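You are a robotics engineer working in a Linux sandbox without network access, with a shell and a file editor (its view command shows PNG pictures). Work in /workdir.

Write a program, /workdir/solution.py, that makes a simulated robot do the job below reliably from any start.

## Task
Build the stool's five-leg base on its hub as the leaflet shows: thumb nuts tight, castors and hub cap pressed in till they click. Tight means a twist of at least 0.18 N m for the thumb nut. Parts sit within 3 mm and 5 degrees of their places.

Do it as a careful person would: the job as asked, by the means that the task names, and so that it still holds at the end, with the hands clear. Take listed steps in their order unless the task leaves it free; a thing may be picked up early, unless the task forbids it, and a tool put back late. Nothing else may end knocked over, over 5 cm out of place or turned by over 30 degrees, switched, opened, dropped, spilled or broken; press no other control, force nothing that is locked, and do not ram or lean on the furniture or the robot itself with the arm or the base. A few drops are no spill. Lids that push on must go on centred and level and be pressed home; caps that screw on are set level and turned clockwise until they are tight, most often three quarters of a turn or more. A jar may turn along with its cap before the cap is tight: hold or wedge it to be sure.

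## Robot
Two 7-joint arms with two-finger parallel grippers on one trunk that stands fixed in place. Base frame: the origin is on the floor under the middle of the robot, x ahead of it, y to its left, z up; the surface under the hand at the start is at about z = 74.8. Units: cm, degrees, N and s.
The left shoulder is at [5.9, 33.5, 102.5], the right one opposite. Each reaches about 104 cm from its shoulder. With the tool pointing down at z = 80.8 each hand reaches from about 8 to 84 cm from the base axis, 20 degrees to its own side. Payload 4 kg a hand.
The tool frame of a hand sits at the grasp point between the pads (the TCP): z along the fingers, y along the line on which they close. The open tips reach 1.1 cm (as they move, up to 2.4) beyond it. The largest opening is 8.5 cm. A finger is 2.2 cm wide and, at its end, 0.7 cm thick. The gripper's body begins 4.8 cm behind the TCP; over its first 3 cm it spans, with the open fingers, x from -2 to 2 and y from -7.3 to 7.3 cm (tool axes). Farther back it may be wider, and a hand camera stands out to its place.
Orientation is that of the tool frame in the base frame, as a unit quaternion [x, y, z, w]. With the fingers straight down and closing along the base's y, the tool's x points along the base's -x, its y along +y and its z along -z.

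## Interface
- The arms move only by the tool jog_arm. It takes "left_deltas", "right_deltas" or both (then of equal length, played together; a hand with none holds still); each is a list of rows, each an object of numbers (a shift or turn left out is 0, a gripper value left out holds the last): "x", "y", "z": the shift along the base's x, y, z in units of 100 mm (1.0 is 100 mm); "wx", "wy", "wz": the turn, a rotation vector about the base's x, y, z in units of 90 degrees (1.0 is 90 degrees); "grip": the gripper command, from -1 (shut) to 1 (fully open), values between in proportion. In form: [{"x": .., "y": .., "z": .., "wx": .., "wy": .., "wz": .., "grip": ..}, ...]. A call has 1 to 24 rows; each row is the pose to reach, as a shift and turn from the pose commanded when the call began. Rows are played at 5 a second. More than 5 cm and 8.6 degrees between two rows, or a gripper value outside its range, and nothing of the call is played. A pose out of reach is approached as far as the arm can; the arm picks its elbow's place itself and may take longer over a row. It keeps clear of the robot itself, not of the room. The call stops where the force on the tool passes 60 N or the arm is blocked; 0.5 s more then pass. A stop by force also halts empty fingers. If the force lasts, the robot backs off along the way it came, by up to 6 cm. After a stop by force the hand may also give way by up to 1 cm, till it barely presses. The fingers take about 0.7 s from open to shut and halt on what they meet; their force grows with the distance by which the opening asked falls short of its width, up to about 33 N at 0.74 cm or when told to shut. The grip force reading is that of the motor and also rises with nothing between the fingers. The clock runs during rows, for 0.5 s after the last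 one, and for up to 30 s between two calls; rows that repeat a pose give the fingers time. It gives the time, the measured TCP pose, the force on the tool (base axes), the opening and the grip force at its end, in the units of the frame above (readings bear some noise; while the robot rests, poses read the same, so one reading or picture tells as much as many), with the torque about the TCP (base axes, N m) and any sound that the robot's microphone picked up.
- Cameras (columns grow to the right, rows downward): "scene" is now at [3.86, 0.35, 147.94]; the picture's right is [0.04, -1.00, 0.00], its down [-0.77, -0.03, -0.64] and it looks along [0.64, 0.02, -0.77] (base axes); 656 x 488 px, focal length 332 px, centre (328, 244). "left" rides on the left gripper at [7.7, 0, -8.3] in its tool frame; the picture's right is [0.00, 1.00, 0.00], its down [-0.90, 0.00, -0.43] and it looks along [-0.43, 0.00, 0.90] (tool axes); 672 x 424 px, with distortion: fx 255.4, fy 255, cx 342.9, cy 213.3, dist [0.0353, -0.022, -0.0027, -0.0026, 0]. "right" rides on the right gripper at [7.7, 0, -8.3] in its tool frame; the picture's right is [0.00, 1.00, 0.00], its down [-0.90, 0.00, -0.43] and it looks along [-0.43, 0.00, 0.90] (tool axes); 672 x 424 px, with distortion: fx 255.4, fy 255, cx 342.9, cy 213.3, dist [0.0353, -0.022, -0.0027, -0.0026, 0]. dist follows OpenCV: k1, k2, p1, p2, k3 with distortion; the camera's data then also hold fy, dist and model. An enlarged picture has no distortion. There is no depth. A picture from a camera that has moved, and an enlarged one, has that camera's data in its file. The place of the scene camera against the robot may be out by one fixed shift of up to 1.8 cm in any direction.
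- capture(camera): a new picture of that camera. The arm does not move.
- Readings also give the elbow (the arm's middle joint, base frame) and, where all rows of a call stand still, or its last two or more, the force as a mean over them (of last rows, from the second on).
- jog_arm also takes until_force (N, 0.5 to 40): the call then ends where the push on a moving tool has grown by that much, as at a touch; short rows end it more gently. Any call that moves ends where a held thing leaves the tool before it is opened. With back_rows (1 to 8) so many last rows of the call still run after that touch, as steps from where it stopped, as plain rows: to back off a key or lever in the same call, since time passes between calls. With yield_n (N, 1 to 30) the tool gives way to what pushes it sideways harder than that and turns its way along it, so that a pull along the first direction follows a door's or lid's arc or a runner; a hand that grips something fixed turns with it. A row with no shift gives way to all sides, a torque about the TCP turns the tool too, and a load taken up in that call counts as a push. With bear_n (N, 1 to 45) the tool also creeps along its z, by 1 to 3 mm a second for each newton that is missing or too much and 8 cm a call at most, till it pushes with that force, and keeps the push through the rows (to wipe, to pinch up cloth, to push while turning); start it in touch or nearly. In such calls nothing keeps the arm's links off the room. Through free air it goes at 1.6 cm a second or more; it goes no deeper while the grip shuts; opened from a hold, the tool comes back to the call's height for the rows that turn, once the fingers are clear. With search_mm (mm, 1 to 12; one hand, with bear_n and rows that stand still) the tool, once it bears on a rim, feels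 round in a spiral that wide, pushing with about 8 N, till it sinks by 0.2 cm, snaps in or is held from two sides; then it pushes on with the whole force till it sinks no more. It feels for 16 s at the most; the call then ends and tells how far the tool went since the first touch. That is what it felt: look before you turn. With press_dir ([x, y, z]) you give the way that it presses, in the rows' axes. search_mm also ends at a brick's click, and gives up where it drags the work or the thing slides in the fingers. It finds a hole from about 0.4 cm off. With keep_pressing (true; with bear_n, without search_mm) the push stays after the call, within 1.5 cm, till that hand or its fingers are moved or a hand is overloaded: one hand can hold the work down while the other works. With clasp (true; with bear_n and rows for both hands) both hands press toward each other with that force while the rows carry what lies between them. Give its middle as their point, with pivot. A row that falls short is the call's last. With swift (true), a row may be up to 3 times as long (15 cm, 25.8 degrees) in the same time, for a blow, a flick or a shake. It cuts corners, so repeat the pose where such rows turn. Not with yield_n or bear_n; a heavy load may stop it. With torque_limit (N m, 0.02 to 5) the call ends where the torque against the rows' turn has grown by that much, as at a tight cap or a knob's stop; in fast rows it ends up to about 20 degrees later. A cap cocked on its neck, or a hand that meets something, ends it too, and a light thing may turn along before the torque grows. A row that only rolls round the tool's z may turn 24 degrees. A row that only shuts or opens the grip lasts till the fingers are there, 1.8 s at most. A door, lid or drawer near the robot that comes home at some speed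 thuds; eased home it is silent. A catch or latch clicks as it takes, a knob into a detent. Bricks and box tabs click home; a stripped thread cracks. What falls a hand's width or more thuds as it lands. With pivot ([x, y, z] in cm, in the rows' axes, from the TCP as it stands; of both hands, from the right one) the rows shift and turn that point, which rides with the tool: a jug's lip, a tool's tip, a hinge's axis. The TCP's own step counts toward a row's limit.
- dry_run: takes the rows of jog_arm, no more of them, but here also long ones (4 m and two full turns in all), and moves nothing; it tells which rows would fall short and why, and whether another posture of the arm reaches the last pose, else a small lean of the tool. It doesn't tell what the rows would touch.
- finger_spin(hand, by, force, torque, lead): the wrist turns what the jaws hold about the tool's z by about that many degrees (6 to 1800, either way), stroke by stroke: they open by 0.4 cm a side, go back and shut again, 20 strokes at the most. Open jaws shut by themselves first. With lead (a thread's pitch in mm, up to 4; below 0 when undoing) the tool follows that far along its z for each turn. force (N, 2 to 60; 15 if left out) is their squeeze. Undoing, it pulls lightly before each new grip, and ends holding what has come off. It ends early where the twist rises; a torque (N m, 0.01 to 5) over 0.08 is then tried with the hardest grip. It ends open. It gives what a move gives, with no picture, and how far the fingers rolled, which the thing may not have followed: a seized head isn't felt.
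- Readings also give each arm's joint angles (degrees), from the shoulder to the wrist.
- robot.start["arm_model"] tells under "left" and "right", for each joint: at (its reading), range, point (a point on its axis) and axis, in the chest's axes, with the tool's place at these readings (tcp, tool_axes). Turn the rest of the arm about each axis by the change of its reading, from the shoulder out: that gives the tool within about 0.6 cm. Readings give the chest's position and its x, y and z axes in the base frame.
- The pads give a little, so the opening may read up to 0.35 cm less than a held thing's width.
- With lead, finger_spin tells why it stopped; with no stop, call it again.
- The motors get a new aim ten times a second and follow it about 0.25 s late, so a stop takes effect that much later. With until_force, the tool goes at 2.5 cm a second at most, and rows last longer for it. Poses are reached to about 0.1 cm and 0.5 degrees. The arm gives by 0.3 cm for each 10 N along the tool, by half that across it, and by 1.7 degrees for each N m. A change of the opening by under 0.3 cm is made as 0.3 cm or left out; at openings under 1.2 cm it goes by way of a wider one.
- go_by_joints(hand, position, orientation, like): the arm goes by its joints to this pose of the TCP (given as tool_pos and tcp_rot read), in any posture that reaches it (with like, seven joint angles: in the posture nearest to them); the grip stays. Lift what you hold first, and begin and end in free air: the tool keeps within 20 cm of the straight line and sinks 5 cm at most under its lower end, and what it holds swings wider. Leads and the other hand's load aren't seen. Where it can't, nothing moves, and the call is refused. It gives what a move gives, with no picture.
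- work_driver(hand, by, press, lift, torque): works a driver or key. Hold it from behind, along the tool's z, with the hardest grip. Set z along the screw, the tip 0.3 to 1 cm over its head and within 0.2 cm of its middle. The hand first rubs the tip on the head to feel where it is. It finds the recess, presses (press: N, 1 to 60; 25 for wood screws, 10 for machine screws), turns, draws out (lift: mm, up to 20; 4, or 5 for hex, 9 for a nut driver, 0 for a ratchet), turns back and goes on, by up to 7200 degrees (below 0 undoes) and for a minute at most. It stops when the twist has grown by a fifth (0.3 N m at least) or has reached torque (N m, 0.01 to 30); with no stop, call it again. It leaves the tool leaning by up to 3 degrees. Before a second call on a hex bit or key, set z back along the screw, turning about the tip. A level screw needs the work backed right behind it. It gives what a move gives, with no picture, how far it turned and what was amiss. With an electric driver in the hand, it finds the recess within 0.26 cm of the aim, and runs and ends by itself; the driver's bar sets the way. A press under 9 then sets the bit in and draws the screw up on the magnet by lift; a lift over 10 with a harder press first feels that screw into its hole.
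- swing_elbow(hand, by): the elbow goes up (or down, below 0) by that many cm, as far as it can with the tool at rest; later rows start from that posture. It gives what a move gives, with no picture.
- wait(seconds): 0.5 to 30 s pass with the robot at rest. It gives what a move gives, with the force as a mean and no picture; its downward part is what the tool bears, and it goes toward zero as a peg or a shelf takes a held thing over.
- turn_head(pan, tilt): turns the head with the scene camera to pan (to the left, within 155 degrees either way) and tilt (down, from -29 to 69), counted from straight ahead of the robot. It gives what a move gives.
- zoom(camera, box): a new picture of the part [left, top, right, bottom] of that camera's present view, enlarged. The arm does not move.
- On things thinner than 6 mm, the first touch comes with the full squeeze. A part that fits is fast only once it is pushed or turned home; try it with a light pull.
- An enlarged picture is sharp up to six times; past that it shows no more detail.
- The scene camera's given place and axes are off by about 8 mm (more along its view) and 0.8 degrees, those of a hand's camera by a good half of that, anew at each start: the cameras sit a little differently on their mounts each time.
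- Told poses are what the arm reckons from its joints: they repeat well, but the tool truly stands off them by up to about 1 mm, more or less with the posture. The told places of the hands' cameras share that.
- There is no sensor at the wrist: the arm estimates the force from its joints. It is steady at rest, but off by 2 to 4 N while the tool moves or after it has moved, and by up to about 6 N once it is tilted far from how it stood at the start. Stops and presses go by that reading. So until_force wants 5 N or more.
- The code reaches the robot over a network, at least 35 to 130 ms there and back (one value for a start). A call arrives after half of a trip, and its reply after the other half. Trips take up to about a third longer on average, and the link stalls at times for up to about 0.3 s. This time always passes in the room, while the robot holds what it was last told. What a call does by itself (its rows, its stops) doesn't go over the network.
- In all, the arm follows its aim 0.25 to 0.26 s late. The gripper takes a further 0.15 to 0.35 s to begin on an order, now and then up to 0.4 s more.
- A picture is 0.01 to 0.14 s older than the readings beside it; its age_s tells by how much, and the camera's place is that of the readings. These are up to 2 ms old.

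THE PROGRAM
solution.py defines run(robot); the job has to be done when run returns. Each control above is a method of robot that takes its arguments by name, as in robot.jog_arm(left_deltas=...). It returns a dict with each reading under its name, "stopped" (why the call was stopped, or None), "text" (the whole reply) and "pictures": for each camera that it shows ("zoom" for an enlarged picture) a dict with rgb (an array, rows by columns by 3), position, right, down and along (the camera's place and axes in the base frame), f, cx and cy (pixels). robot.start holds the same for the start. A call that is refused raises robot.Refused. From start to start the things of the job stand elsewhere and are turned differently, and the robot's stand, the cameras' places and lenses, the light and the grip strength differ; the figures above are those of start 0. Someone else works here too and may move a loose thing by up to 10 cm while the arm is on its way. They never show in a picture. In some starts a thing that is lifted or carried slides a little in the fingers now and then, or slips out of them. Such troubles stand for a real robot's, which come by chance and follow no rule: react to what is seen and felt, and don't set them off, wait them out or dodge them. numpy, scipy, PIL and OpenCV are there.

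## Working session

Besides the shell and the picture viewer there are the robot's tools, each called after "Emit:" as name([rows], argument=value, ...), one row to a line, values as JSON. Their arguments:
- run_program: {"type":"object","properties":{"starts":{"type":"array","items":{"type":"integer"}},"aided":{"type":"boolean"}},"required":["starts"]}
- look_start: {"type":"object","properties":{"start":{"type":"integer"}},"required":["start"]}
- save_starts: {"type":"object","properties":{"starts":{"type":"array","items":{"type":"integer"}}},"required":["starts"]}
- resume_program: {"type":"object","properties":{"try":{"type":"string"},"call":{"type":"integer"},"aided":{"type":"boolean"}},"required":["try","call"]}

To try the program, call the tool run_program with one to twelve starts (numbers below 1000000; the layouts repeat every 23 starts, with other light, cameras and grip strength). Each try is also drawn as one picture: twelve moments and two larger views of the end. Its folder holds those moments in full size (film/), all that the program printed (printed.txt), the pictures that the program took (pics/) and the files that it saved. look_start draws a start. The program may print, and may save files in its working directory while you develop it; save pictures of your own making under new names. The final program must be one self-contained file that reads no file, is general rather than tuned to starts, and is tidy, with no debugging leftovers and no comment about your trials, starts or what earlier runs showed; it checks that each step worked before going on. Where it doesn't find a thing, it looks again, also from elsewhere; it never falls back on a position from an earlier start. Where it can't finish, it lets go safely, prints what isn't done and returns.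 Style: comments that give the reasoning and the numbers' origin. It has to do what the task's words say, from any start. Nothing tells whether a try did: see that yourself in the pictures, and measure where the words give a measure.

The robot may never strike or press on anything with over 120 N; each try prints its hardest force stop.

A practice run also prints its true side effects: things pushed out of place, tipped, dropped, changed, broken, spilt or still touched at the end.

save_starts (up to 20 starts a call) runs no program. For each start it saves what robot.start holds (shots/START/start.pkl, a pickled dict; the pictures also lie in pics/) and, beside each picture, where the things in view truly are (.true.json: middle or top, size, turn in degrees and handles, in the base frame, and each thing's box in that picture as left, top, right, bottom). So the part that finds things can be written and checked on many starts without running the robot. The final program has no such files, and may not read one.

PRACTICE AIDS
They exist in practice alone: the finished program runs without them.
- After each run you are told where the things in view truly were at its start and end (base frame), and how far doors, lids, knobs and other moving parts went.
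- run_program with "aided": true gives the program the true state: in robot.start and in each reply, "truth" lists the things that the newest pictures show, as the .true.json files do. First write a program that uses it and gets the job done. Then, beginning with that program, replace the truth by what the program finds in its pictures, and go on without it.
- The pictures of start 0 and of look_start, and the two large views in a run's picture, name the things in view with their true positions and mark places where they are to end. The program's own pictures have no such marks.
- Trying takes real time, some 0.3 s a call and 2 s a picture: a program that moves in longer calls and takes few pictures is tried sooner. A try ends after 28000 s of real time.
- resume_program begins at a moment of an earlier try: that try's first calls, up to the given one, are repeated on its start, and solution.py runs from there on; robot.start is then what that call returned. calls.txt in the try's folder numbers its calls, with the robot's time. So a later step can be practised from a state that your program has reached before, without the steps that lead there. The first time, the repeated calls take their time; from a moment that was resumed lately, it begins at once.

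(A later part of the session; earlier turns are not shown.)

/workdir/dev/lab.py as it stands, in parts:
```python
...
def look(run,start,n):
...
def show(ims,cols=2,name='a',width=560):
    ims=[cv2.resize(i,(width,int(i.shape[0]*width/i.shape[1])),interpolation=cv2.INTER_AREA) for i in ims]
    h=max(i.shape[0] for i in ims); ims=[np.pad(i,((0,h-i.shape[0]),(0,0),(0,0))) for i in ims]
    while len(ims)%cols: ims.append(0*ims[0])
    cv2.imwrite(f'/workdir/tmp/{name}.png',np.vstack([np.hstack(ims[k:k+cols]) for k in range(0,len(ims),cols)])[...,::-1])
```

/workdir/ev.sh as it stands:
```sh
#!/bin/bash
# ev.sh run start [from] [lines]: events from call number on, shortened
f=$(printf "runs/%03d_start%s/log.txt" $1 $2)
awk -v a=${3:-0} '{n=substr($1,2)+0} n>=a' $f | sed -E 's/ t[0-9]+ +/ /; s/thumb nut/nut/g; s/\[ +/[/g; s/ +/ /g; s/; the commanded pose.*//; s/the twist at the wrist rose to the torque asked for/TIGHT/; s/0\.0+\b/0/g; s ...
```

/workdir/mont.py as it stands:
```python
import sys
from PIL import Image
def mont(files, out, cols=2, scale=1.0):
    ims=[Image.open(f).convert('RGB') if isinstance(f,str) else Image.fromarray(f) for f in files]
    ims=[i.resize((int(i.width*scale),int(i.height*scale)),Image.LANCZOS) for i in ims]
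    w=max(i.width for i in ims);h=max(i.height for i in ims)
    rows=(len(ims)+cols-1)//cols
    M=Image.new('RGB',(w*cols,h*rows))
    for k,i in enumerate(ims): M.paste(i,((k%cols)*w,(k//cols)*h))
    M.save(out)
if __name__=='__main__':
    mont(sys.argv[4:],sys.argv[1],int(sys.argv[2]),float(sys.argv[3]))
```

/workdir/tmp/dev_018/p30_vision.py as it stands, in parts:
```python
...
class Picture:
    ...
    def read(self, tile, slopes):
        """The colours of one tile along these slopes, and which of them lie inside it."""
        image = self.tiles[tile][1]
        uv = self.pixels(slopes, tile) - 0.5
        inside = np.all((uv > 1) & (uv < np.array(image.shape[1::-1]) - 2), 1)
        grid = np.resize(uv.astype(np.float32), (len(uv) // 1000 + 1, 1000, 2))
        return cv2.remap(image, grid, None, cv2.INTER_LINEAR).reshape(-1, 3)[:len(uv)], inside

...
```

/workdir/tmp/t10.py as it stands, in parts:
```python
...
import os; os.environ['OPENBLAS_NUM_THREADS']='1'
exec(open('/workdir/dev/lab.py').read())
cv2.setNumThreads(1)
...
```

```bash
cd /workdir; cat > tmp/endpics.py <<'E'
exec(open('/workdir/dev/lab.py').read())
run=int(sys.argv[1]); ims=[]
for d in sorted(glob.glob(f'/workdir/runs/{run:03d}_start*')):
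    s=d.split('start')[-1]; sc,pic,dd=look(run,s,99999)
    im=np.clip(pic.tiles[-1][1]*pic.balance*1.3,0,255).astype(np.uint8); cv2.putText(im,s,(10,40),0,1.2,(255,255,0),2); ims.append(im)
show(ims,3,width=450)
E
python tmp/endpics.py 21; for s in 21 22 35 36 37 40 41 42 23; do echo "== $s"; ./ev.sh 21 $s 0 999 150 | grep -A8 "review" | grep "sits" | awk '{print $4}' | tr '\n' ' '; echo; ./ev.sh 21 $s 0 999 140 | grep -B2 "PRINT" | grep -v "^--\|built" | grep "PRINT\|stopped\|lower F"; ./ev.sh 21 $s 0 999 150 | grep "cross"; done
```

```text
== 21
e0.79 e0.66 e0.81 e0.88 e0.77 e0.63 e0.78 e0.87 e0.75 e0.68 e0.80 e0.86 e0.82 e0.88 e0.85 e0.88 e0.80 e0.67 e0.80 e0.87 e0.83 e0.88 e0.87 e0.89 e0.82 e0.67 e0.79 e0.85 e0.83 e0.88 e0.87 e0.88 
#246 stopped stopped in row 13 (left hand): the held thing left the tool
#246 PRINT a part slipped out of the fingers
#400 stopped stopped in row 17 (right hand): the held thing left the tool
#400 PRINT a part slipped out of the fingers
== 22
e0.72 e0.63 e0.75 e0.72 e0.70 e0.61 e0.74 e0.68 e0.70 e0.60 e0.76 e0.71 e0.88 e0.84 e0.83 e0.85 e0.67 e0.61 e0.70 e0.71 e0.86 e0.84 e0.84 e0.84 e0.69 e0.59 e0.71 e0.72 e0.87 e0.84 e0.80 e0.87 
#203 stopped stopped in row 5 (left hand): the held thing left the tool
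#203 PRINT a part slipped out of the fingers
== 35
e0.86 e0.72 e0.89 e0.79 e0.83 e0.67 e0.84 e0.85 e0.84 e0.71 e0.86 e0.77 e0.87 e0.75 e0.89 e0.84 e0.85 e0.71 e0.84 e0.78 e0.86 e0.80 e0.88 e0.84 e0.84 e0.71 e0.82 e0.80 e0.87 e0.83 e0.87 e0.82 
#211 lower False [-0.03 0.25 3.53 0.17 -0.11 0.4 ] F [-0.4, 0.5, 2.5]
#212 PRINT the castor doesn't go in; it goes back to be taken anew
#236 cross 3 castor[41.7 -10.5 77.4]/90 e0.72 [0 1. 0.] true[0.17 0.05 0.02]/90
== 36
e0.89 e0.91 e0.74 e0.86 e0.87 e0.89 e0.69 e0.83 e0.89 e0.92 e0.74 e0.82 e0.87 e0.80 e0.90 e0.89 e0.87 e0.92 e0.74 e0.81 e0.86 e0.84 e0.90 e0.87 e0.88 e0.91 e0.73 e0.81 e0.85 e0.82 e0.90 e0.87 
#209 stopped stopped in row 3 (right hand): the held thing left the tool
#209 PRINT a part slipped out of the fingers
#282 stopped stopped in row 4 (left hand): the held thing left the tool
#282 PRINT a part slipped out of the fingers
#308 stopped stopped in row 7 (right hand): the held thing left the tool
#308 PRINT a part slipped out of the fingers
== 37
e0.73 e0.81 e0.64 e0.75 e0.73 e0.76 e0.60 e0.71 e0.72 e0.78 e0.62 e0.71 e0.85 e0.82 e0.81 e0.84 e0.71 e0.75 e0.61 e0.69 e0.85 e0.82 e0.83 e0.88 e0.71 e0.74 e0.61 e0.72 e0.86 e0.83 e0.84 e0.86 
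#815 PRINT the left arm fell short of a pose
#718 cross 3 castor[66.8 19.8 76.8]/128 e0.72 [0.79 0 -0.61] true[0.07 -0.04 -0.14]/128
#760 cross 3 castor[70.3 38.1 76.5]/90 e0.71 [0.99 -0.12 0 ] true[-0.07 -0.04 -0.26]/90
== 40
e0.61 e0.67 e0.79 e0.88 e0.82 e0.60 e0.67 e0.76 e0.83 e0.73 e0.60 e0.63 e0.79 e0.86 e0.77 e0.86 e0.85 e0.88 e0.62 e0.63 e0.79 e0.85 e0.78 e0.86 e0.86 e0.87 e0.63 e0.63 e0.79 e0.85 e0.78 e0.86 e0.85 e0.87 
#308 cross 3 clamp ring[25.2 -66.3 76. ]/5 e0.63 [0.03 0.08 1. ] true[0.05 0.05 0.03]/5
== 41
e0.65 e0.83 e0.86 e0.81 e0.66 e0.79 e0.83 e0.78 e0.66 e0.86 e0.84 e0.73 e0.81 e0.86 e0.89 e0.83 e0.65 e0.85 e0.82 e0.74 e0.82 e0.85 e0.89 e0.82 e0.64 e0.85 e0.83 e0.74 e0.82 e0.83 e0.88 e0.83 
#178 stopped stopped in row 5 (left hand): the held thing left the tool
#178 PRINT a part slipped out of the fingers
#412 stopped stopped in row 6 (right hand): the held thing left the tool
#412 PRINT a part slipped out of the fingers
== 42
e0.62 e0.74 e0.80 e0.74 e0.60 e0.75 e0.78 e0.67 e0.58 e0.76 e0.66 e0.81 e0.85 e0.81 e0.88 e0.89 e0.60 e0.73 e0.74 e0.72 e0.81 e0.84 e0.85 e0.88 e0.57 e0.73 e0.74 e0.71 e0.80 e0.84 e0.84 e0.90 
#287 cross 3 leg[49.7 49.6 75.3]/0 e0.82 [0 0 1.] true[0 -0.01 -0.12]/0
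#338 cross 3 castor[51.4 -4.6 76.6]/86 e0.59 [0.98 0.21 0.08] true[-0.02 0.03 -0.25]/85
== 23
e0.80 e0.88 e0.65 e0.83 e0.83 e0.84 e0.61 e0.78 e0.80 e0.85 e0.64 e0.78 e0.85 e0.85 e0.90 e0.89 e0.82 e0.82 e0.67 e0.80 e0.85 e0.84 e0.89 e0.89 e0.84 e0.82 e0.67 e0.78 e0.85 e0.84 e0.89 e0.89 
#85 cross 3 castor[56.6 -19.3 78.2]/3 e0.80 [-0.06 0 1. ] true[0.02 0.14 -0.11]/4
```

View /workdir/tmp/a.png

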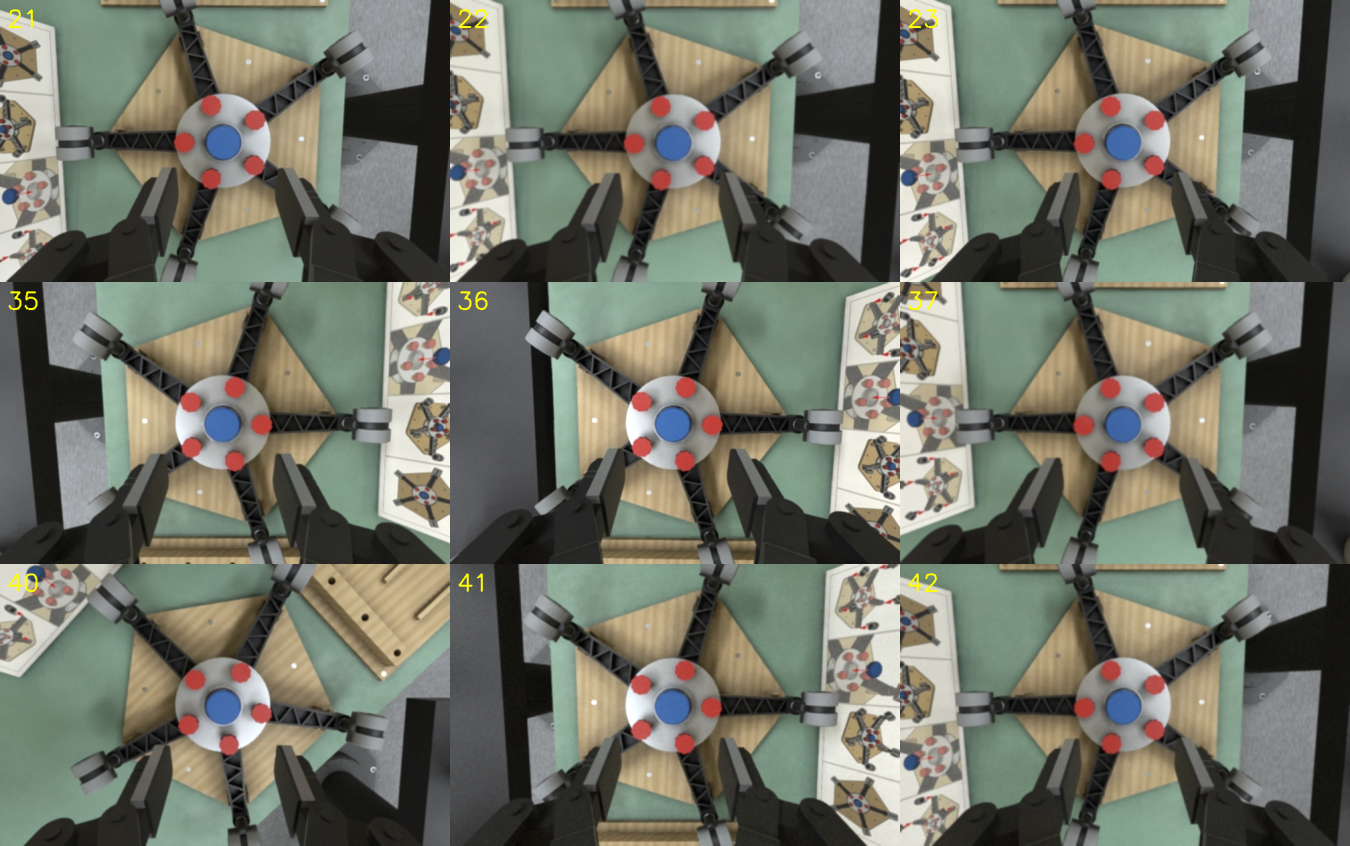

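```bash
cd /workdir; ls; ls dev; wc -l dev/p*.py; cat mk.sh; cat ev.sh
```

```text
__pycache__
dev
ev.sh
mk.sh
mont.py
pics
runs
sh.py
shots
solution.py
start0
tmp
fit0.py
k0.py
lab.py
models0.py
p00_head.py
p10_geometry.py
p20_shapes.py
p30_vision.py
p40_scene.py
p50_robot.py
p60_planner.py
p70_job.py
v0.py
x0.py
x1.py
x2.py
z_log.py
    14 dev/p00_head.py
   183 dev/p10_geometry.py
   140 dev/p20_shapes.py
   214 dev/p30_vision.py
   426 dev/p40_scene.py
   286 dev/p50_robot.py
   395 dev/p60_planner.py
   473 dev/p70_job.py
  2131 total
#!/bin/bash
# mk.sh [final]
cd /workdir; cat dev/p[0-9][0-9]_*.py > solution.py
[ "$1" == final ] || cat dev/z_log.py >> solution.py
python -m py_compile solution.py && wc -l solution.py; python -m pyflakes solution.py 2>/dev/null | head
#!/bin/bash
# ev.sh run start [from] [lines]: events from call number on, shortened
f=$(printf "runs/%03d_start%s/log.txt" $1 $2)
awk -v a=${3:-0} '{n=substr($1,2)+0} n>=a' $f | sed -E 's/ t[0-9]+ +/ /; s/thumb nut/nut/g; s/\[ +/[/g; s/ +/ /g; s/; the commanded pose.*//; s/the twist at the wrist rose to the torque asked for/TIGHT/; s/0\.0+\b/0/g; s/-?0\. /0 /g' | head -${4:-40} | cut -c1-${5:-190}
```

```bash
cd /workdir; cat dev/p00_head.py dev/p10_geometry.py dev/p20_shapes.py
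```

```text
"""Builds the five-leg base of a stool on its hub: legs, clamp ring, thumb nuts, castors, hub cap."""

import collections
import copy
import functools
import itertools

import cv2
import numpy as np
from scipy import ndimage
from scipy.linalg import block_diag
from scipy.spatial.transform import Rotation


# ----------------------------------------------------------------------------------------------
# Poses and meshes. Lengths are in cm and angles in degrees; a pose is a 4 x 4 matrix.
# ----------------------------------------------------------------------------------------------

EX, EY, EZ = np.eye(3)


def unit(v):
    return v / (np.linalg.norm(v, axis=-1, keepdims=True) + 1e-12)


def angle_between(a, b):
    return np.degrees(np.arccos(np.clip(np.sum(unit(a) * unit(b), -1), -1, 1)))


def heading(v):
    return np.degrees(np.arctan2(v[..., 1], v[..., 0]))


def wrapped(angle, period=360):
    return (angle + period / 2) % period - period / 2


def pose(position=(0, 0, 0), rotation=np.eye(3)):
    """One pose, or a stack of them from stacks of positions and rotation matrices."""
    position, rotation = np.asarray(position, float), np.asarray(rotation, float)
    T = np.zeros(np.broadcast_shapes(position.shape[:-1], rotation.shape[:-2]) + (4, 4))
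    T[..., :3, :3], T[..., :3, 3], T[..., 3, 3] = rotation, position, 1
    return T


def shift(x=0.0, y=0.0, z=0.0):
    return pose((x, y, z))


def turn(axis, degrees):
    vectors = np.asarray(axis, float) * np.asarray(degrees, float)[..., None]
    matrices = Rotation.from_rotvec(vectors.reshape(-1, 3), degrees=True).as_matrix()
    return pose(rotation=matrices.reshape(vectors.shape + (3,)))


def nudge(step):
    """The pose of six numbers: a shift and a rotation vector."""
    step = np.asarray(step, float)
    return pose(step[..., :3], Rotation.from_rotvec(step[..., 3:], degrees=True).as_matrix())


def step_of(T):
    """The inverse of nudge."""
    return np.concatenate([T[..., :3, 3], Rotation.from_matrix(T[..., :3, :3]).as_rotvec(degrees=True)], -1)


def swing(a, b):
    """The shortest turn that takes direction a to direction b."""
    axis = np.cross(a, b)
    if np.linalg.norm(axis) < 1e-9:
        axis = np.cross(a, EX if abs(a[0]) < 0.9 else EY)
    return turn(unit(axis), angle_between(a, b))


def are_near(poses, T, length, degrees):
    """Whether a pose, or each of a stack, is within so many cm and degrees of T."""
    trace = np.sum(poses[..., :3, :3] * T[:3, :3], (-1, -2))
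    return (np.linalg.norm(poses[..., :3, 3] - T[:3, 3], axis=-1) < length) & (trace > 1 + 2 * np.cos(np.radians(degrees)))


def inverse(T):
    return np.linalg.inv(T)


def carried(T, points):
    """Points (n x 3) moved by a pose, or by each of a stack of poses."""
    points = np.asarray(points, float)
    if points.ndim == 1:
        return T[..., :3, :3] @ points + T[..., :3, 3]
    return points @ np.swapaxes(T[..., :3, :3], -1, -2) + T[..., None, :3, 3]


# The paints that things have. The gripper and the room around the table may have any colour.
# A piece of a mesh is a pair: flat quads (n x 4 x 3), and their paints.
BLACK, DARK, GREY, STEEL, RED, BRASS, BLUE, WOOD, TABLE, PAPER, GRIPPER, ROOM = range(12)


def lathe(profile, paint, sides=40, arc=(0, 360), at=np.eye(4)):
    """A profile of (radius, height) points, running upward on the outside, swept round z."""
    angles = np.radians(np.linspace(*arc, sides + 1))
    r, z = np.array(profile, float).T
    v = np.stack([np.outer(r, np.cos(angles)), np.outer(r, np.sin(angles)), np.outer(z, np.ones(sides + 1))], -1)
    quads = np.stack([v[:-1, :-1], v[:-1, 1:], v[1:, 1:], v[1:, :-1]], 2).reshape(-1, 4, 3)
    paints = np.repeat(np.broadcast_to(paint, len(r) - 1), sides)
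    if arc[1] - arc[0] < 360 and profile[0] == profile[-1]:
        quads, paints = np.concatenate([quads, [v[:4, 0], v[3::-1, -1]]]), np.append(paints, paints[:2])
    return carried(at, quads), paints


def rod(radius, low, high, paint, sides=20, at=np.eye(4)):
    return lathe([(0, low), (radius, low), (radius, high), (0, high)], paint, sides, at=at)


def prism(outline, low, high, paint, at=np.eye(4)):
    """An anticlockwise outline, each point of it visible from its middle, drawn out along z."""
    a = np.array(outline, float)
    b, middle = np.roll(a, -1, 0), np.broadcast_to(a.mean(0), a.shape)
    a0, b0, m0, a1, b1, m1 = (np.column_stack([p, np.full(len(a), z)]) for z in (low, high) for p in (a, b, middle))
    quads = np.concatenate([np.stack(q, 1) for q in ((a0, b0, b1, a1), (m1, m1, a1, b1), (m0, m0, b0, a0))])
    return carried(at, quads), np.full(len(quads), paint)


def block(x, y, z, paint, at=np.eye(4)):
    """A box, given by its ranges along the three axes."""
    (x0, x1), (y0, y1) = sorted(x), sorted(y)
    return prism([(x0, y0), (x1, y0), (x1, y1), (x0, y1)], *sorted(z), paint, at)


class Shape:
    """A painted mesh, with points along those of its edges that can show in a picture."""

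    def __init__(self, pieces, spacing=0.3):
        self.quads = np.concatenate([quads for quads, _ in pieces])
        self.paints = np.concatenate([paints for _, paints in pieces])
        q = self.quads
        self.normals = unit(np.cross(q[:, 2] - q[:, 0], q[:, 3] - q[:, 1]))
        corners, index = np.unique(q.reshape(-1, 3).round(4) + 0.0, axis=0, return_inverse=True)
        self.corners = corners
        self.middle = (corners.min(0) + corners.max(0)) / 2
        self.radius = np.linalg.norm(corners - self.middle, axis=1).max()
        owner = {(a, b): (face, k) for face, quad in enumerate(index.reshape(-1, 4).tolist())
                 for k, (a, b) in enumerate(zip(quad, quad[1:] + quad[:1])) if a != b}
        edges = np.array([(face, k, owner[b, a][0]) for (a, b), (face, k) in owner.items()
                          if (b, a) in owner and face < owner[b, a][0]])
        one, k, other = edges.T
        bend = angle_between(self.normals[one], self.normals[other])
        keep = (bend > 1) | (self.paints[one] != self.paints[other])
        one, k, other, bend = one[keep], k[keep], other[keep], bend[keep]
        start, end = q[one, k], q[one, (k + 1) % 4]
        count = np.maximum(1, np.linalg.norm(end - start, axis=1) // spacing).astype(int)
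        which = np.repeat(np.arange(len(one)), count)
        share = np.concatenate([(np.arange(n) + 0.5) / n for n in count])[:, None]
        self.edge_points = start[which] + share * (end - start)[which]
        self.edge_spans = ((end - start) / count[:, None])[which]
        self.edge_faces = np.column_stack([one, other])[which]
        # Inside the outline an edge shows where the paint changes, and at a sharp bend in bare metal.
        paints = self.paints[self.edge_faces]
        self.edge_shows = (paints[:, 0] != paints[:, 1]) | ((paints[:, 0] == STEEL) & (bend[which] > 60))

    def cast(self, eye, rays):
        """For rays from the eye (in the shape's frame): how many ray lengths to the first face, and that face."""
        q = self.quads - eye
        plane = np.sum(q[:, 0] * self.normals, 1)
        front = np.flatnonzero(plane < 0)
        depth, face = np.full(len(rays), np.inf), np.full(len(rays), -1)
        walls = unit(np.cross(q[front], np.roll(q[front], -1, 1))).transpose(1, 2, 0).astype(np.float32)
        ways = unit(rays).astype(np.float32)
        inside = ways @ walls[0] <= 1e-6
        for wall in walls[1:]:
            inside &= ways @ wall <= 1e-6
        ray, hit = np.divmod(np.flatnonzero(inside), max(1, len(front)))
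        hit = front[hit]
        far = plane[hit] / np.minimum(np.sum(rays[ray] * self.normals[hit], 1), -1e-9)
        order = np.argsort(-far)
        depth[ray[order]], face[ray[order]] = far[order], hit[order]
        return depth, face

    def outline(self, eye, count):
        """About so many of the edge points that the eye sees.

        Gives the points, a way outward at each, the length of edge that each stands for, and the paints
        on the inner and outer side. The outer paint is -1 where the shape ends.
        """
        sight = self.edge_points - eye
        facing = -np.einsum("nij,nj->ni", self.normals[self.edge_faces], unit(sight))
        rim = (facing[:, 0] > 0) != (facing[:, 1] > 0)
        shown = np.flatnonzero(rim | (self.edge_shows & (facing.min(1) > 0.12)))
        index = shown[np.linspace(0, len(shown) - 1, min(count, len(shown))).astype(int)]
        sight = sight[index]
        # The first face lies to the left of the edge's way, so this points away from the face that is seen.
        near = (facing[index, 0] <= 0).astype(int)
        across = np.cross(unit(sight), self.edge_spans[index]) * (1 - 2 * near)[:, None]
        outward, length = unit(across), np.linalg.norm(across, axis=1) * len(shown) / len(index)
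        depth, face = self.cast(eye, sight + 0.03 * outward)
        seen = depth > 1 - 0.15 / np.linalg.norm(sight, axis=1)
        inner, outer = self.paints[self.edge_faces[index, near]], np.where(face < 0, -1, self.paints[face])
        return self.edge_points[index][seen], outward[seen], length[seen], inner[seen], outer[seen]


# ----------------------------------------------------------------------------------------------
# The things of the job. Their sizes were measured in enlarged pictures of the hand cameras.
# ----------------------------------------------------------------------------------------------

FIFTHS = turn(EZ, 72.0 * np.arange(5))
HUB_HEIGHT = 3.6  # of the hub's disc over the table
STUD_CIRCLE, STUD_TOP, TUBE_TOP = 5.2, 3.7, 3.95
LEG_LENGTH, LEG_HEIGHT = 12.8, 2.4  # from hole to hole, and upright
RING_PLATE = 0.4
STEM_OFFSET, STEM_COLLAR, STEM_LENGTH = 1.7, 2.85, 1.92
STEM_MIDDLE = np.array([-STEM_OFFSET, 0, -STEM_COLLAR - STEM_LENGTH / 2])
CAP_PLUG = 0.87
RAIL_TOP = 3.26
RAIL_HOLES = pose([(7.5 * k, 0, RAIL_TOP) for k in range(-2, 3)])


def stand_pieces():
    """The hub on its jig. The origin is on top of the disc, and x points to a stud."""
    floor = 1.2 - HUB_HEIGHT
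    corner = [(15.78 + 3 * np.cos(a), 3 * np.sin(a), 0) for a in np.radians([-36, -18, 0, 18, 36])]
    hub = [(0, -0.4), (7.05, -0.4), (7.05, 0), (2.36, 0), (2.36, TUBE_TOP), (1.93, TUBE_TOP), (1.93, 0), (0, 0)]
    pieces = [lathe(hub, STEEL), prism(carried(FIFTHS, corner).reshape(-1, 3)[:, :2], -HUB_HEIGHT, floor, WOOD)]
    for at in FIFTHS:
        pieces += [rod(0.29, 0, STUD_TOP, STEEL, 10, at @ shift(STUD_CIRCLE)),
                   block((14.9, 16.33), (-1.67, 1.67), (floor, 0), WOOD, at)]
        for side in (1, -1):
            pieces += [block((4.6, 6.58), (1.69 * side, 1.9 * side), (0, 0.97), STEEL, at),
                       block((14.9, 16.33), (1.4 * side, 1.73 * side), (0, 0.9), WOOD, at)]
    return pieces


def kit_pieces():
    """The kit's board, with a rail that has holes for castors, two bars for the ring, and pins for nuts."""
    pieces = [block((-17.8, 18.2), (-20, 3.3), (0, 0.8), WOOD), block((-16.3, 16.7), (-1.5, 1.5), (0.8, RAIL_TOP), WOOD)]
    pieces += [rod(0.6, 1, RAIL_TOP + 0.01, BLACK, 14, shift(*hole[:2, 3])) for hole in RAIL_HOLES]
    pieces += [block((x - 0.5, x + 0.5), (-19, -7), (0.8, 1.6), WOOD) for x in (-13.8, -5.8)]
    pins = [(1.6, -9), (7.7, -9), (13.9, -9), (1.6, -16), (7.7, -16)]
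    return pieces + [rod(0.25, 0.8, 1.4, WOOD, 6, shift(x, y)) for x, y in pins]


def leaflet_pieces():
    """A card that leans back. Its face is cut into strips, so that the height map follows its slope."""
    side = [(z, 0) for z in np.linspace(0, 30.4, 17)] + [(30.4, 0.3), (0, 0.3)]
    at = shift(z=0.15) @ turn(EY, 30) @ pose(rotation=np.array([EZ, EX, EY]).T)
    return [prism(side, -21.2, 21.2, PAPER, at)]


def leg_pieces():
    """The origin is at the bottom of the small hole, x points to the tip, and the ribs are up."""
    end = [(1.6 * np.cos(a), 1.6 * np.sin(a)) for a in np.radians(np.linspace(90, 270, 13))]
    pockets = [[(1.62, 1.2), (1.62, -1.29), (2.96, -1.24)], [(1.88, 1.28), (3.27, -1.22), (4.58, 1.17)],
               [(3.57, -1.21), (6.18, -1.09), (4.92, 1.16)], [(5.25, 1.14), (6.55, -1.15), (7.8, 1.02)],
               [(6.95, -1.06), (9.38, -0.95), (8.2, 1.1)], [(8.63, 0.99), (9.85, -1.05), (11.0, 0.88)],
               [(10.32, -0.9), (11.38, -0.86), (11.38, 0.87)]]
    top = LEG_HEIGHT - 0.1, LEG_HEIGHT + 0.01
    return [prism(end + [(1.6, -1.6), (11.8, -1.14), (11.8, 1.14), (1.6, 1.6)], 0, LEG_HEIGHT, DARK),
            rod(1.35, 0, LEG_HEIGHT, DARK, 24, shift(LEG_LENGTH)),
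            rod(0.345, -0.01, top[1], BLACK, 12), rod(0.575, *top, BLACK, 12, shift(LEG_LENGTH)),
            *(prism(pocket, *top, BLACK) for pocket in pockets)]


def ring_pieces():
    """The origin is under the middle, and x points to a hole. Open sheets leave the holes free."""
    t = RING_PLATE
    pieces = [lathe([(5.65, 0), (6.8, 0), (6.8, t), (5.65, t)], STEEL, 60),
              lathe([(4.75, t), (2.86, t), (2.86, 1.2), (2.45, 1.2), (2.45, 0), (4.75, 0)], STEEL, 40)]
    for at in FIFTHS:
        pieces += [lathe([(0.95, t), (0.36, t), (0.36, 0), (0.95, 0)], STEEL, 16, at=at @ shift(STUD_CIRCLE)),
                   lathe([(5.7, t), (4.7, t)], STEEL, 6, (6, 66), at), lathe([(4.7, 0), (5.7, 0)], STEEL, 6, (6, 66), at)]
    return pieces


def nut_pieces():
    """The origin is under the brass sleeve. The ten shallow lobes of the knob are replaced by their mean radius."""
    return [lathe([(0, 0), (0.68, 0), (0.68, 1.19), (1.325, 1.19), (1.325, 2.4), (0, 2.4)], [BRASS, BRASS, RED, RED, RED], 44)]


def castor_pieces():
    """The origin is in the middle of the twin wheel, y along its axle; the stem points down, at x < 0."""
    axle = turn(EX, -90)
    half = [(1.77, 0.46), (2.0, 0.46), (2.0, 1.9), (1.92, 2.08), (1.74, 2.16), (1.475, 2.16), (0, 2.2)]
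    paints = [GREY] * 5 + [DARK]
    tip = -STEM_COLLAR - STEM_LENGTH
    stem = [(0, tip), (0.445, tip), (0.545, tip + 0.12), (0.545, -STEM_COLLAR), (0.83, -STEM_COLLAR),
            (0.83, -2.56), (0.83, 0.04), (0, 0.04)]
    hood = [(2.05, -2.07), (2.3, -2.07), (2.3, 2.07), (2.05, 2.07), (2.05, -2.07)]
    return [lathe([(r, -y) for r, y in half[::-1]] + half, paints[::-1] + [DARK] + paints, 28, at=axle),
            lathe(hood, DARK, 14, (5.7, 174.3), axle),
            lathe(stem, [STEEL] * 5 + [DARK] * 2, 16, at=shift(-STEM_OFFSET))]


def cap_pieces():
    """The origin is under the plug."""
    return [lathe([(0, 0), (1.85, 0), (1.85, CAP_PLUG), (2.35, CAP_PLUG), (2.35, 1.65), (2.15, 1.8), (0, 1.8)], BLUE, 32)]


def finger_joint(opening):
    """A finger swings on a link of 5.715 cm: where that link ends (y, z in the tool frame), and its angle."""
    angle = np.arcsin(opening / 11.43 - 0.094)
    return np.array([1.27 + 5.715 * np.sin(angle), 5.715 * np.cos(angle) - 7.72]), angle


def fingertip(opening):
    """How far the fingers reach beyond the TCP: 1.07 when open, 2.4 when shut."""
    return finger_joint(opening)[0][1] + 4.45


def finger_pieces(opening):
    """Both fingers with their links, drawn in the plane in which they swing."""
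    joint, angle = finger_joint(opening)
    pad, tip = opening / 2, fingertip(opening)
    outer = joint + (1.79, -0.65)
    knuckle = np.array([3.06, -8.37]) + 3.17 * np.array([np.sin(angle + 0.99), np.cos(angle + 0.99)])

    def link(a, b, half):
        along = unit(b - a) * half
        across = np.array([-along[1], along[0]])
        return [a - along - across, b + along - across, b + along + across, a - along + across]

    plates = [([(pad, tip - 3.75), (pad + 0.75, tip - 3.75), (pad + 0.75, tip), (pad, tip)], 1.1),
              ([joint + (-0.6, -0.5), outer + (0.5, -0.5), outer + (0.5, 0.5), (pad + 1.5, tip - 2.3),
                (pad + 0.75, tip - 1.7), (pad + 0.2, tip - 3.75)], 1.35),
              (link(np.array([1.27, -7.72]), joint, 0.55), 1.95),
              (link(knuckle, outer, 0.55), 1.35), (link(np.array([3.06, -8.37]), knuckle, 0.6), 1.35)]
    plane = pose(rotation=np.array([EY, EZ, EX]).T)
    return [prism(outline, -half, half, GRIPPER, turn(EZ, side) @ plane) for outline, half in plates for side in (0, 180)]


def body_pieces():
    """The gripper's body, the hand camera on its bracket, and the wrist."""
    return [block((-2, 2), (-3.8, 3.8), (-9, -6.2), GRIPPER), rod(3.9, -14.5, -8, GRIPPER, 12),
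            block((3, 9.6), (-2.4, 2.4), (-12.5, -8.6), GRIPPER), rod(4.6, -33, -14.5, GRIPPER, 12),
            block((3, 8.5), (-4.8, 4.8), (-19, -14), GRIPPER)]


@functools.lru_cache(None)
def gripper_shape(opening):
    return Shape(finger_pieces(opening) + body_pieces())
```

```bash
cd /workdir; cat dev/p30_vision.py
```

```text
# ----------------------------------------------------------------------------------------------
# Pictures. They are always read at points in space, so that lenses and zooms don't matter elsewhere.
# ----------------------------------------------------------------------------------------------

# Every picture is scaled so that the table and the wood have these colours.
STANDARD = {TABLE: (94, 114, 100), WOOD: (136, 119, 90)}
# The colours of the paints in pictures scaled that way, as means and spreads of three logarithms:
# brightness, red over green, and blue over green.
# Steel has a second colour for where it mirrors the wall, and black for holes in the wood.
COLOURS = [(BLACK, (3.1, 0, 0), (0.4, 0.1, 0.1)), (BLACK, (3.8, 0.13, -0.27), (0.25, 0.1, 0.15)),
           (DARK, (3.85, -0.01, -0.03), (0.4, 0.07, 0.07)), (GREY, (4.6, -0.01, 0), (0.3, 0.035, 0.05)),
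           (STEEL, (4.9, -0.01, -0.01), (0.35, 0.035, 0.05)), (STEEL, (4.8, 0.04, -0.1), (0.25, 0.03, 0.05)),
           (RED, (4.3, 0.85, -0.1), (0.35, 0.22, 0.12)), (BRASS, (4.1, 0.28, -0.7), (0.5, 0.15, 0.27)),
           (BLUE, (4.4, -0.4, 0.42), (0.35, 0.12, 0.12)), (WOOD, (4.72, 0.115, -0.25), (0.3, 0.035, 0.055)),
           (TABLE, (4.6, -0.165, -0.115), (0.3, 0.04, 0.035)), (PAPER, (5.1, 0.01, -0.03), (0.2, 0.03, 0.04))]
LEVELS = 64  # per channel in the table of colours; their steps grow with the brightness, up to 400


def colour_features(rgb):
    logs = np.log(rgb + 10)
    return np.stack([logs.mean(-1), logs[..., 0] - logs[..., 1], logs[..., 2] - logs[..., 1]], -1)


@functools.lru_cache(None)
def paint_table():
    """For every colour, the logarithm of how well each paint explains it: 0 at best, and -3 at worst."""
    levels = ((np.arange(LEVELS) + 0.5) / LEVELS) ** 2 * 400
    features = colour_features(np.stack(np.meshgrid(levels, levels, levels, indexing="ij"), -1).reshape(-1, 3))
    density = np.zeros((len(features), ROOM + 1))
    for paint, mean, spread in COLOURS:
        # Long tails, since shadows and reflections throw colours far off.
        density[:, paint] += (1 + np.sum(((features - mean) / spread) ** 2, 1) / 6) ** -4.5 / np.prod(spread)
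    table = np.log(0.05 + 0.95 * density / density.max(1, keepdims=True))
    table[:, GRIPPER:] = 0
    return table.astype(np.float32)


def likeness(colours):
    level = np.minimum(np.sqrt(colours / 400) * LEVELS, LEVELS - 1).astype(np.int32)
    return paint_table()[level @ np.array([LEVELS ** 2, LEVELS, 1], np.int32)]


class Camera:
    def __init__(self, name):
        self.name = name
        self.mount = np.eye(4)  # where the camera truly is, seen from its told place


class Picture:
    """A whole picture of one camera, with the enlarged parts that were taken from the same place."""

    def __init__(self, camera, shot, offset=(0, 0, 0), gripper=None):
        axes = Rotation.from_matrix(np.column_stack([shot["right"], shot["down"], shot["along"]])).as_matrix()
        self.camera, self.told, self.gripper = camera, pose(shot["position"] + np.array(offset), axes), gripper
        self.balance = np.ones(3, np.float32)
        self.tiles = [(shot, cv2.GaussianBlur(shot["rgb"].astype(np.float32), (0, 0), 0.7))]

    @property
    def frame(self):
        return self.told @ self.camera.mount

    @property
    def eye(self):
        return self.frame[:3, 3]

    def add(self, shot):
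        """An enlarged part has its own exposure: match it to the whole picture."""
        image = cv2.GaussianBlur(shot["rgb"].astype(np.float32), (0, 0), 0.9)
        v, u = np.mgrid[10:image.shape[0] - 10:8, 10:image.shape[1] - 10:8]
        rays = np.stack([u - shot["cx"], v - shot["cy"], np.full(u.shape, shot["f"])], -1)
        whole = self.read(0, self.slopes(carried(self.frame, rays)).reshape(-1, 2))[0].mean(0)
        self.tiles.append((shot, image * whole / image[v, u].mean((0, 1))))

    def cropped(self):
        """Only the enlarged parts."""
        part = copy.copy(self)
        part.tiles = self.tiles[1:]
        return part

    def slopes(self, points):
        frame = self.frame
        local = (points - frame[:3, 3]) @ frame[:3, :3]
        # The lens formula folds back beyond a slope of about 2, which is outside every picture.
        return np.clip(local[..., :2] / np.maximum(local[..., 2:], 1e-3), -1.8, 1.8)

    def pixels(self, slopes, tile=0):
        shot = self.tiles[tile][0]
        x, y = slopes[..., 0], slopes[..., 1]
        if shot.get("dist") is not None:
            k1, k2, p1, p2, k3 = shot["dist"]
            r = x * x + y * y
            radial = 1 + r * (k1 + r * (k2 + r * k3))
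            x, y = x * radial + 2 * p1 * x * y + p2 * (r + 2 * x * x), y * radial + p1 * (r + 2 * y * y) + 2 * p2 * x * y
        return np.stack([shot["f"] * x + shot["cx"], shot.get("fy", shot["f"]) * y + shot["cy"]], -1)

    def read(self, tile, slopes):
        """The colours of one tile along these slopes, and which of them lie inside it."""
        image = self.tiles[tile][1]
        uv = self.pixels(slopes, tile) - 0.5
        inside = np.all((uv > 1) & (uv < np.array(image.shape[1::-1]) - 2), 1)
        grid = np.resize(uv.astype(np.float32), (len(uv) // 1000 + 1, 1000, 2))
        return cv2.remap(image, grid, None, cv2.INTER_LINEAR).reshape(-1, 3)[:len(uv)], inside

    def colours(self, points):
        """The colours toward points of space, and the focal length that they were seen with (0: not seen)."""
        slopes = self.slopes(points).reshape(-1, 2)
        colours, focal = np.zeros((len(slopes), 3), np.float32), np.zeros(len(slopes))
        for tile in sorted(range(len(self.tiles)), key=lambda k: -self.tiles[k][0]["f"]):
            open_ = np.flatnonzero(focal == 0)
            if len(open_):
                values, inside = self.read(tile, slopes[open_])
                colours[open_[inside]], focal[open_[inside]] = values[inside], self.tiles[tile][0]["f"]
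        return (colours * self.balance).reshape(points.shape), focal.reshape(points.shape[:-1])

    def set_balance(self, scene):
        """Takes out exposure and colour cast, by the places that should show the table or the wood."""
        x, y = np.meshgrid(np.linspace(-1.2, 1.2, 60), np.linspace(-0.8, 0.8, 40))
        points = carried(self.frame, np.column_stack([x.ravel(), y.ravel(), np.ones(x.size)]))
        colours, focal = self.colours(points)
        paint = np.where(focal > 0, scene.sight(self, points)[1], ROOM)
        table, wood = colours[paint == TABLE], colours[paint == WOOD]
        if len(table):
            # Unknown things may cover much of the table, but it is the greenest thing of any size.
            red = colour_features(table)[:, 1]
            table = table[np.abs(red - np.percentile(red, 20)) < 0.06]
        ratios = np.concatenate([STANDARD[TABLE] / (table + 1), STANDARD[WOOD] / (wood + 1)])
        if len(ratios) > 10:
            level = np.exp(np.log(ratios).mean(1, keepdims=True))
            self.balance = (self.balance * np.median(level) * np.median(ratios / level, 0)).astype(np.float32)


# ----------------------------------------------------------------------------------------------
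# Fitting a shape's edges to pictures
# ----------------------------------------------------------------------------------------------

Edges = collections.namedtuple("Edges", "points outward length pixel miss fitting")


def match_edges(scene, picture, thing, T, reach, count=300):
    """Looks for the edges of a thing, supposed at T, up to reach cm from where they should show.

    For points on the edges it gives the way outward, the length that they stand for, the size of a
    pixel there, how far outward the picture has the edge, and how well that fits the paints (0 to 1).
    """
    eye = picture.eye
    points, outward, length, inner, outer = thing.kind.shape.outline(carried(inverse(T), eye), count)
    points, outward = carried(T, points), outward @ T[:3, :3].T
    distance, focal = np.linalg.norm(points - eye, axis=1), picture.colours(points)[1]
    depth, behind = scene.sight(picture, points + 0.12 * outward, thing)
    outer = np.where(outer < 0, behind, outer)
    keep = (focal > 0) & (depth > 1 - 0.4 / distance) & (outer != GRIPPER) & ((inner != outer) | (inner == STEEL))
    points, outward, inner, outer = points[keep], outward[keep], inner[keep], outer[keep]
    pixel = distance[keep] / focal[keep]
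    step = np.maximum(reach / 10, 0.8 * pixel)[:, None]
    offsets = np.arange(-13, 14) * step
    line = points[:, None] + offsets[..., None] * outward[:, None]
    aside = (np.cross(unit(points - eye), outward) * step)[:, None]
    colours, focal = picture.colours(np.stack([line - aside, line + aside]))
    colours, rows = colours.mean(0), np.arange(len(points))
    # An edge is a peak of the change of colour; it counts the more, the better the paints on its sides fit.
    change = np.linalg.norm(colours[:, 4:-2] - colours[:, 2:-4], axis=2) / (colours.mean((1, 2))[:, None] + 25)
    like = likeness(colours)
    side = ndimage.uniform_filter1d(like[rows, :, inner] - like[rows, :, outer], 3, axis=1)
    fitting = np.where((inner == STEEL)[:, None], 0.6, 0.08) + np.clip(side[:, 1:-5] - side[:, 5:-1], 0, 1)
    fitting = np.minimum(fitting, 1) * np.minimum(change / 0.12, 1) * (focal > 0).all((0, 2))[:, None]
    peak = change == ndimage.maximum_filter1d(change, 3, axis=1)
    peak[:, [0, -1]] = False
    near = np.exp(-0.5 * (offsets[:, 3:-3] / np.maximum(0.6 * reach, 2 * pixel)[:, None]) ** 2)
    k = np.argmax(peak * fitting * near * change ** 0.5, 1).clip(1, 19)
    a, b, c = change[rows, k - 1], change[rows, k], change[rows, k + 1]
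    miss = offsets[rows, k + 3] + step[:, 0] * np.clip(0.5 * (a - c) / np.minimum(a - 2 * b + c, -1e-6), -1, 1)
    return Edges(points, outward, length[keep], pixel, miss, (peak * fitting)[rows, k])


def leeway(shifts, turns, shift_axes=np.eye(4), turn_axes=np.eye(4)):
    """How far a pose may be off, along and about the axes of some frames: one way of being off per column."""
    return block_diag(shift_axes[:3, :3] * shifts, turn_axes[:3, :3] * turns)


def fit(scene, pictures, thing, T, spread, reaches, mount_spread=leeway(0, 0), count=300):
    """The pose near T at which the thing's edges best lie on those in the pictures.

    The spreads are leeways: of the thing about its middle, and of the mount of the pictures' camera,
    which is corrected along with it.
    """
    camera, spread, total = pictures[0].camera, block_diag(spread, mount_spread), np.zeros(12)
    for reach in reaches:
        centre = carried(T, thing.kind.shape.middle)
        matches = [match_edges(scene, picture, thing, T, reach, count) for picture in pictures]
        rows = np.vstack([np.hstack([m.outward, np.radians(np.cross(m.points - centre, m.outward)),
                                     -m.outward @ picture.frame[:3, :3],
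                                     np.radians(np.cross(m.outward, m.points - picture.eye) @ picture.frame[:3, :3])])
                          for picture, m in zip(pictures, matches)]) @ spread
        edges = Edges(*map(np.concatenate, zip(*matches)))
        scale, weight = np.maximum(reach / 4, 0.7 * edges.pixel), edges.fitting * edges.length ** 0.5
        # The errors of neighbouring points are alike, so a picture counts as only 25 of them.
        weight *= 25 * len(pictures) / (weight.sum() + 5) / scale ** 2
        step = np.zeros(12)
        for widen in (3, 2, 1, 1):
            trusted = rows.T * weight / (1 + ((edges.miss - rows @ step) / (widen * scale)) ** 2) ** 2
            step = np.linalg.solve(trusted @ rows + np.eye(12), trusted @ edges.miss - total)
        total += step
        T = pose(centre) @ nudge((spread @ step)[:6]) @ pose(-centre) @ T
        camera.mount = camera.mount @ nudge((spread @ step)[6:])
    return T


def edge_evidence(scene, picture, thing, T):
    """The length of the thing's edges that the picture shows where they should be, and of all in view."""
    edges = match_edges(scene, picture, thing, T, 0.15, 400)
    close = np.exp(-0.5 * (edges.miss / (0.04 + 0.7 * edges.pixel)) ** 2)
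    return np.sum(edges.length * edges.fitting * close), edges.length.sum() + 0.5
```

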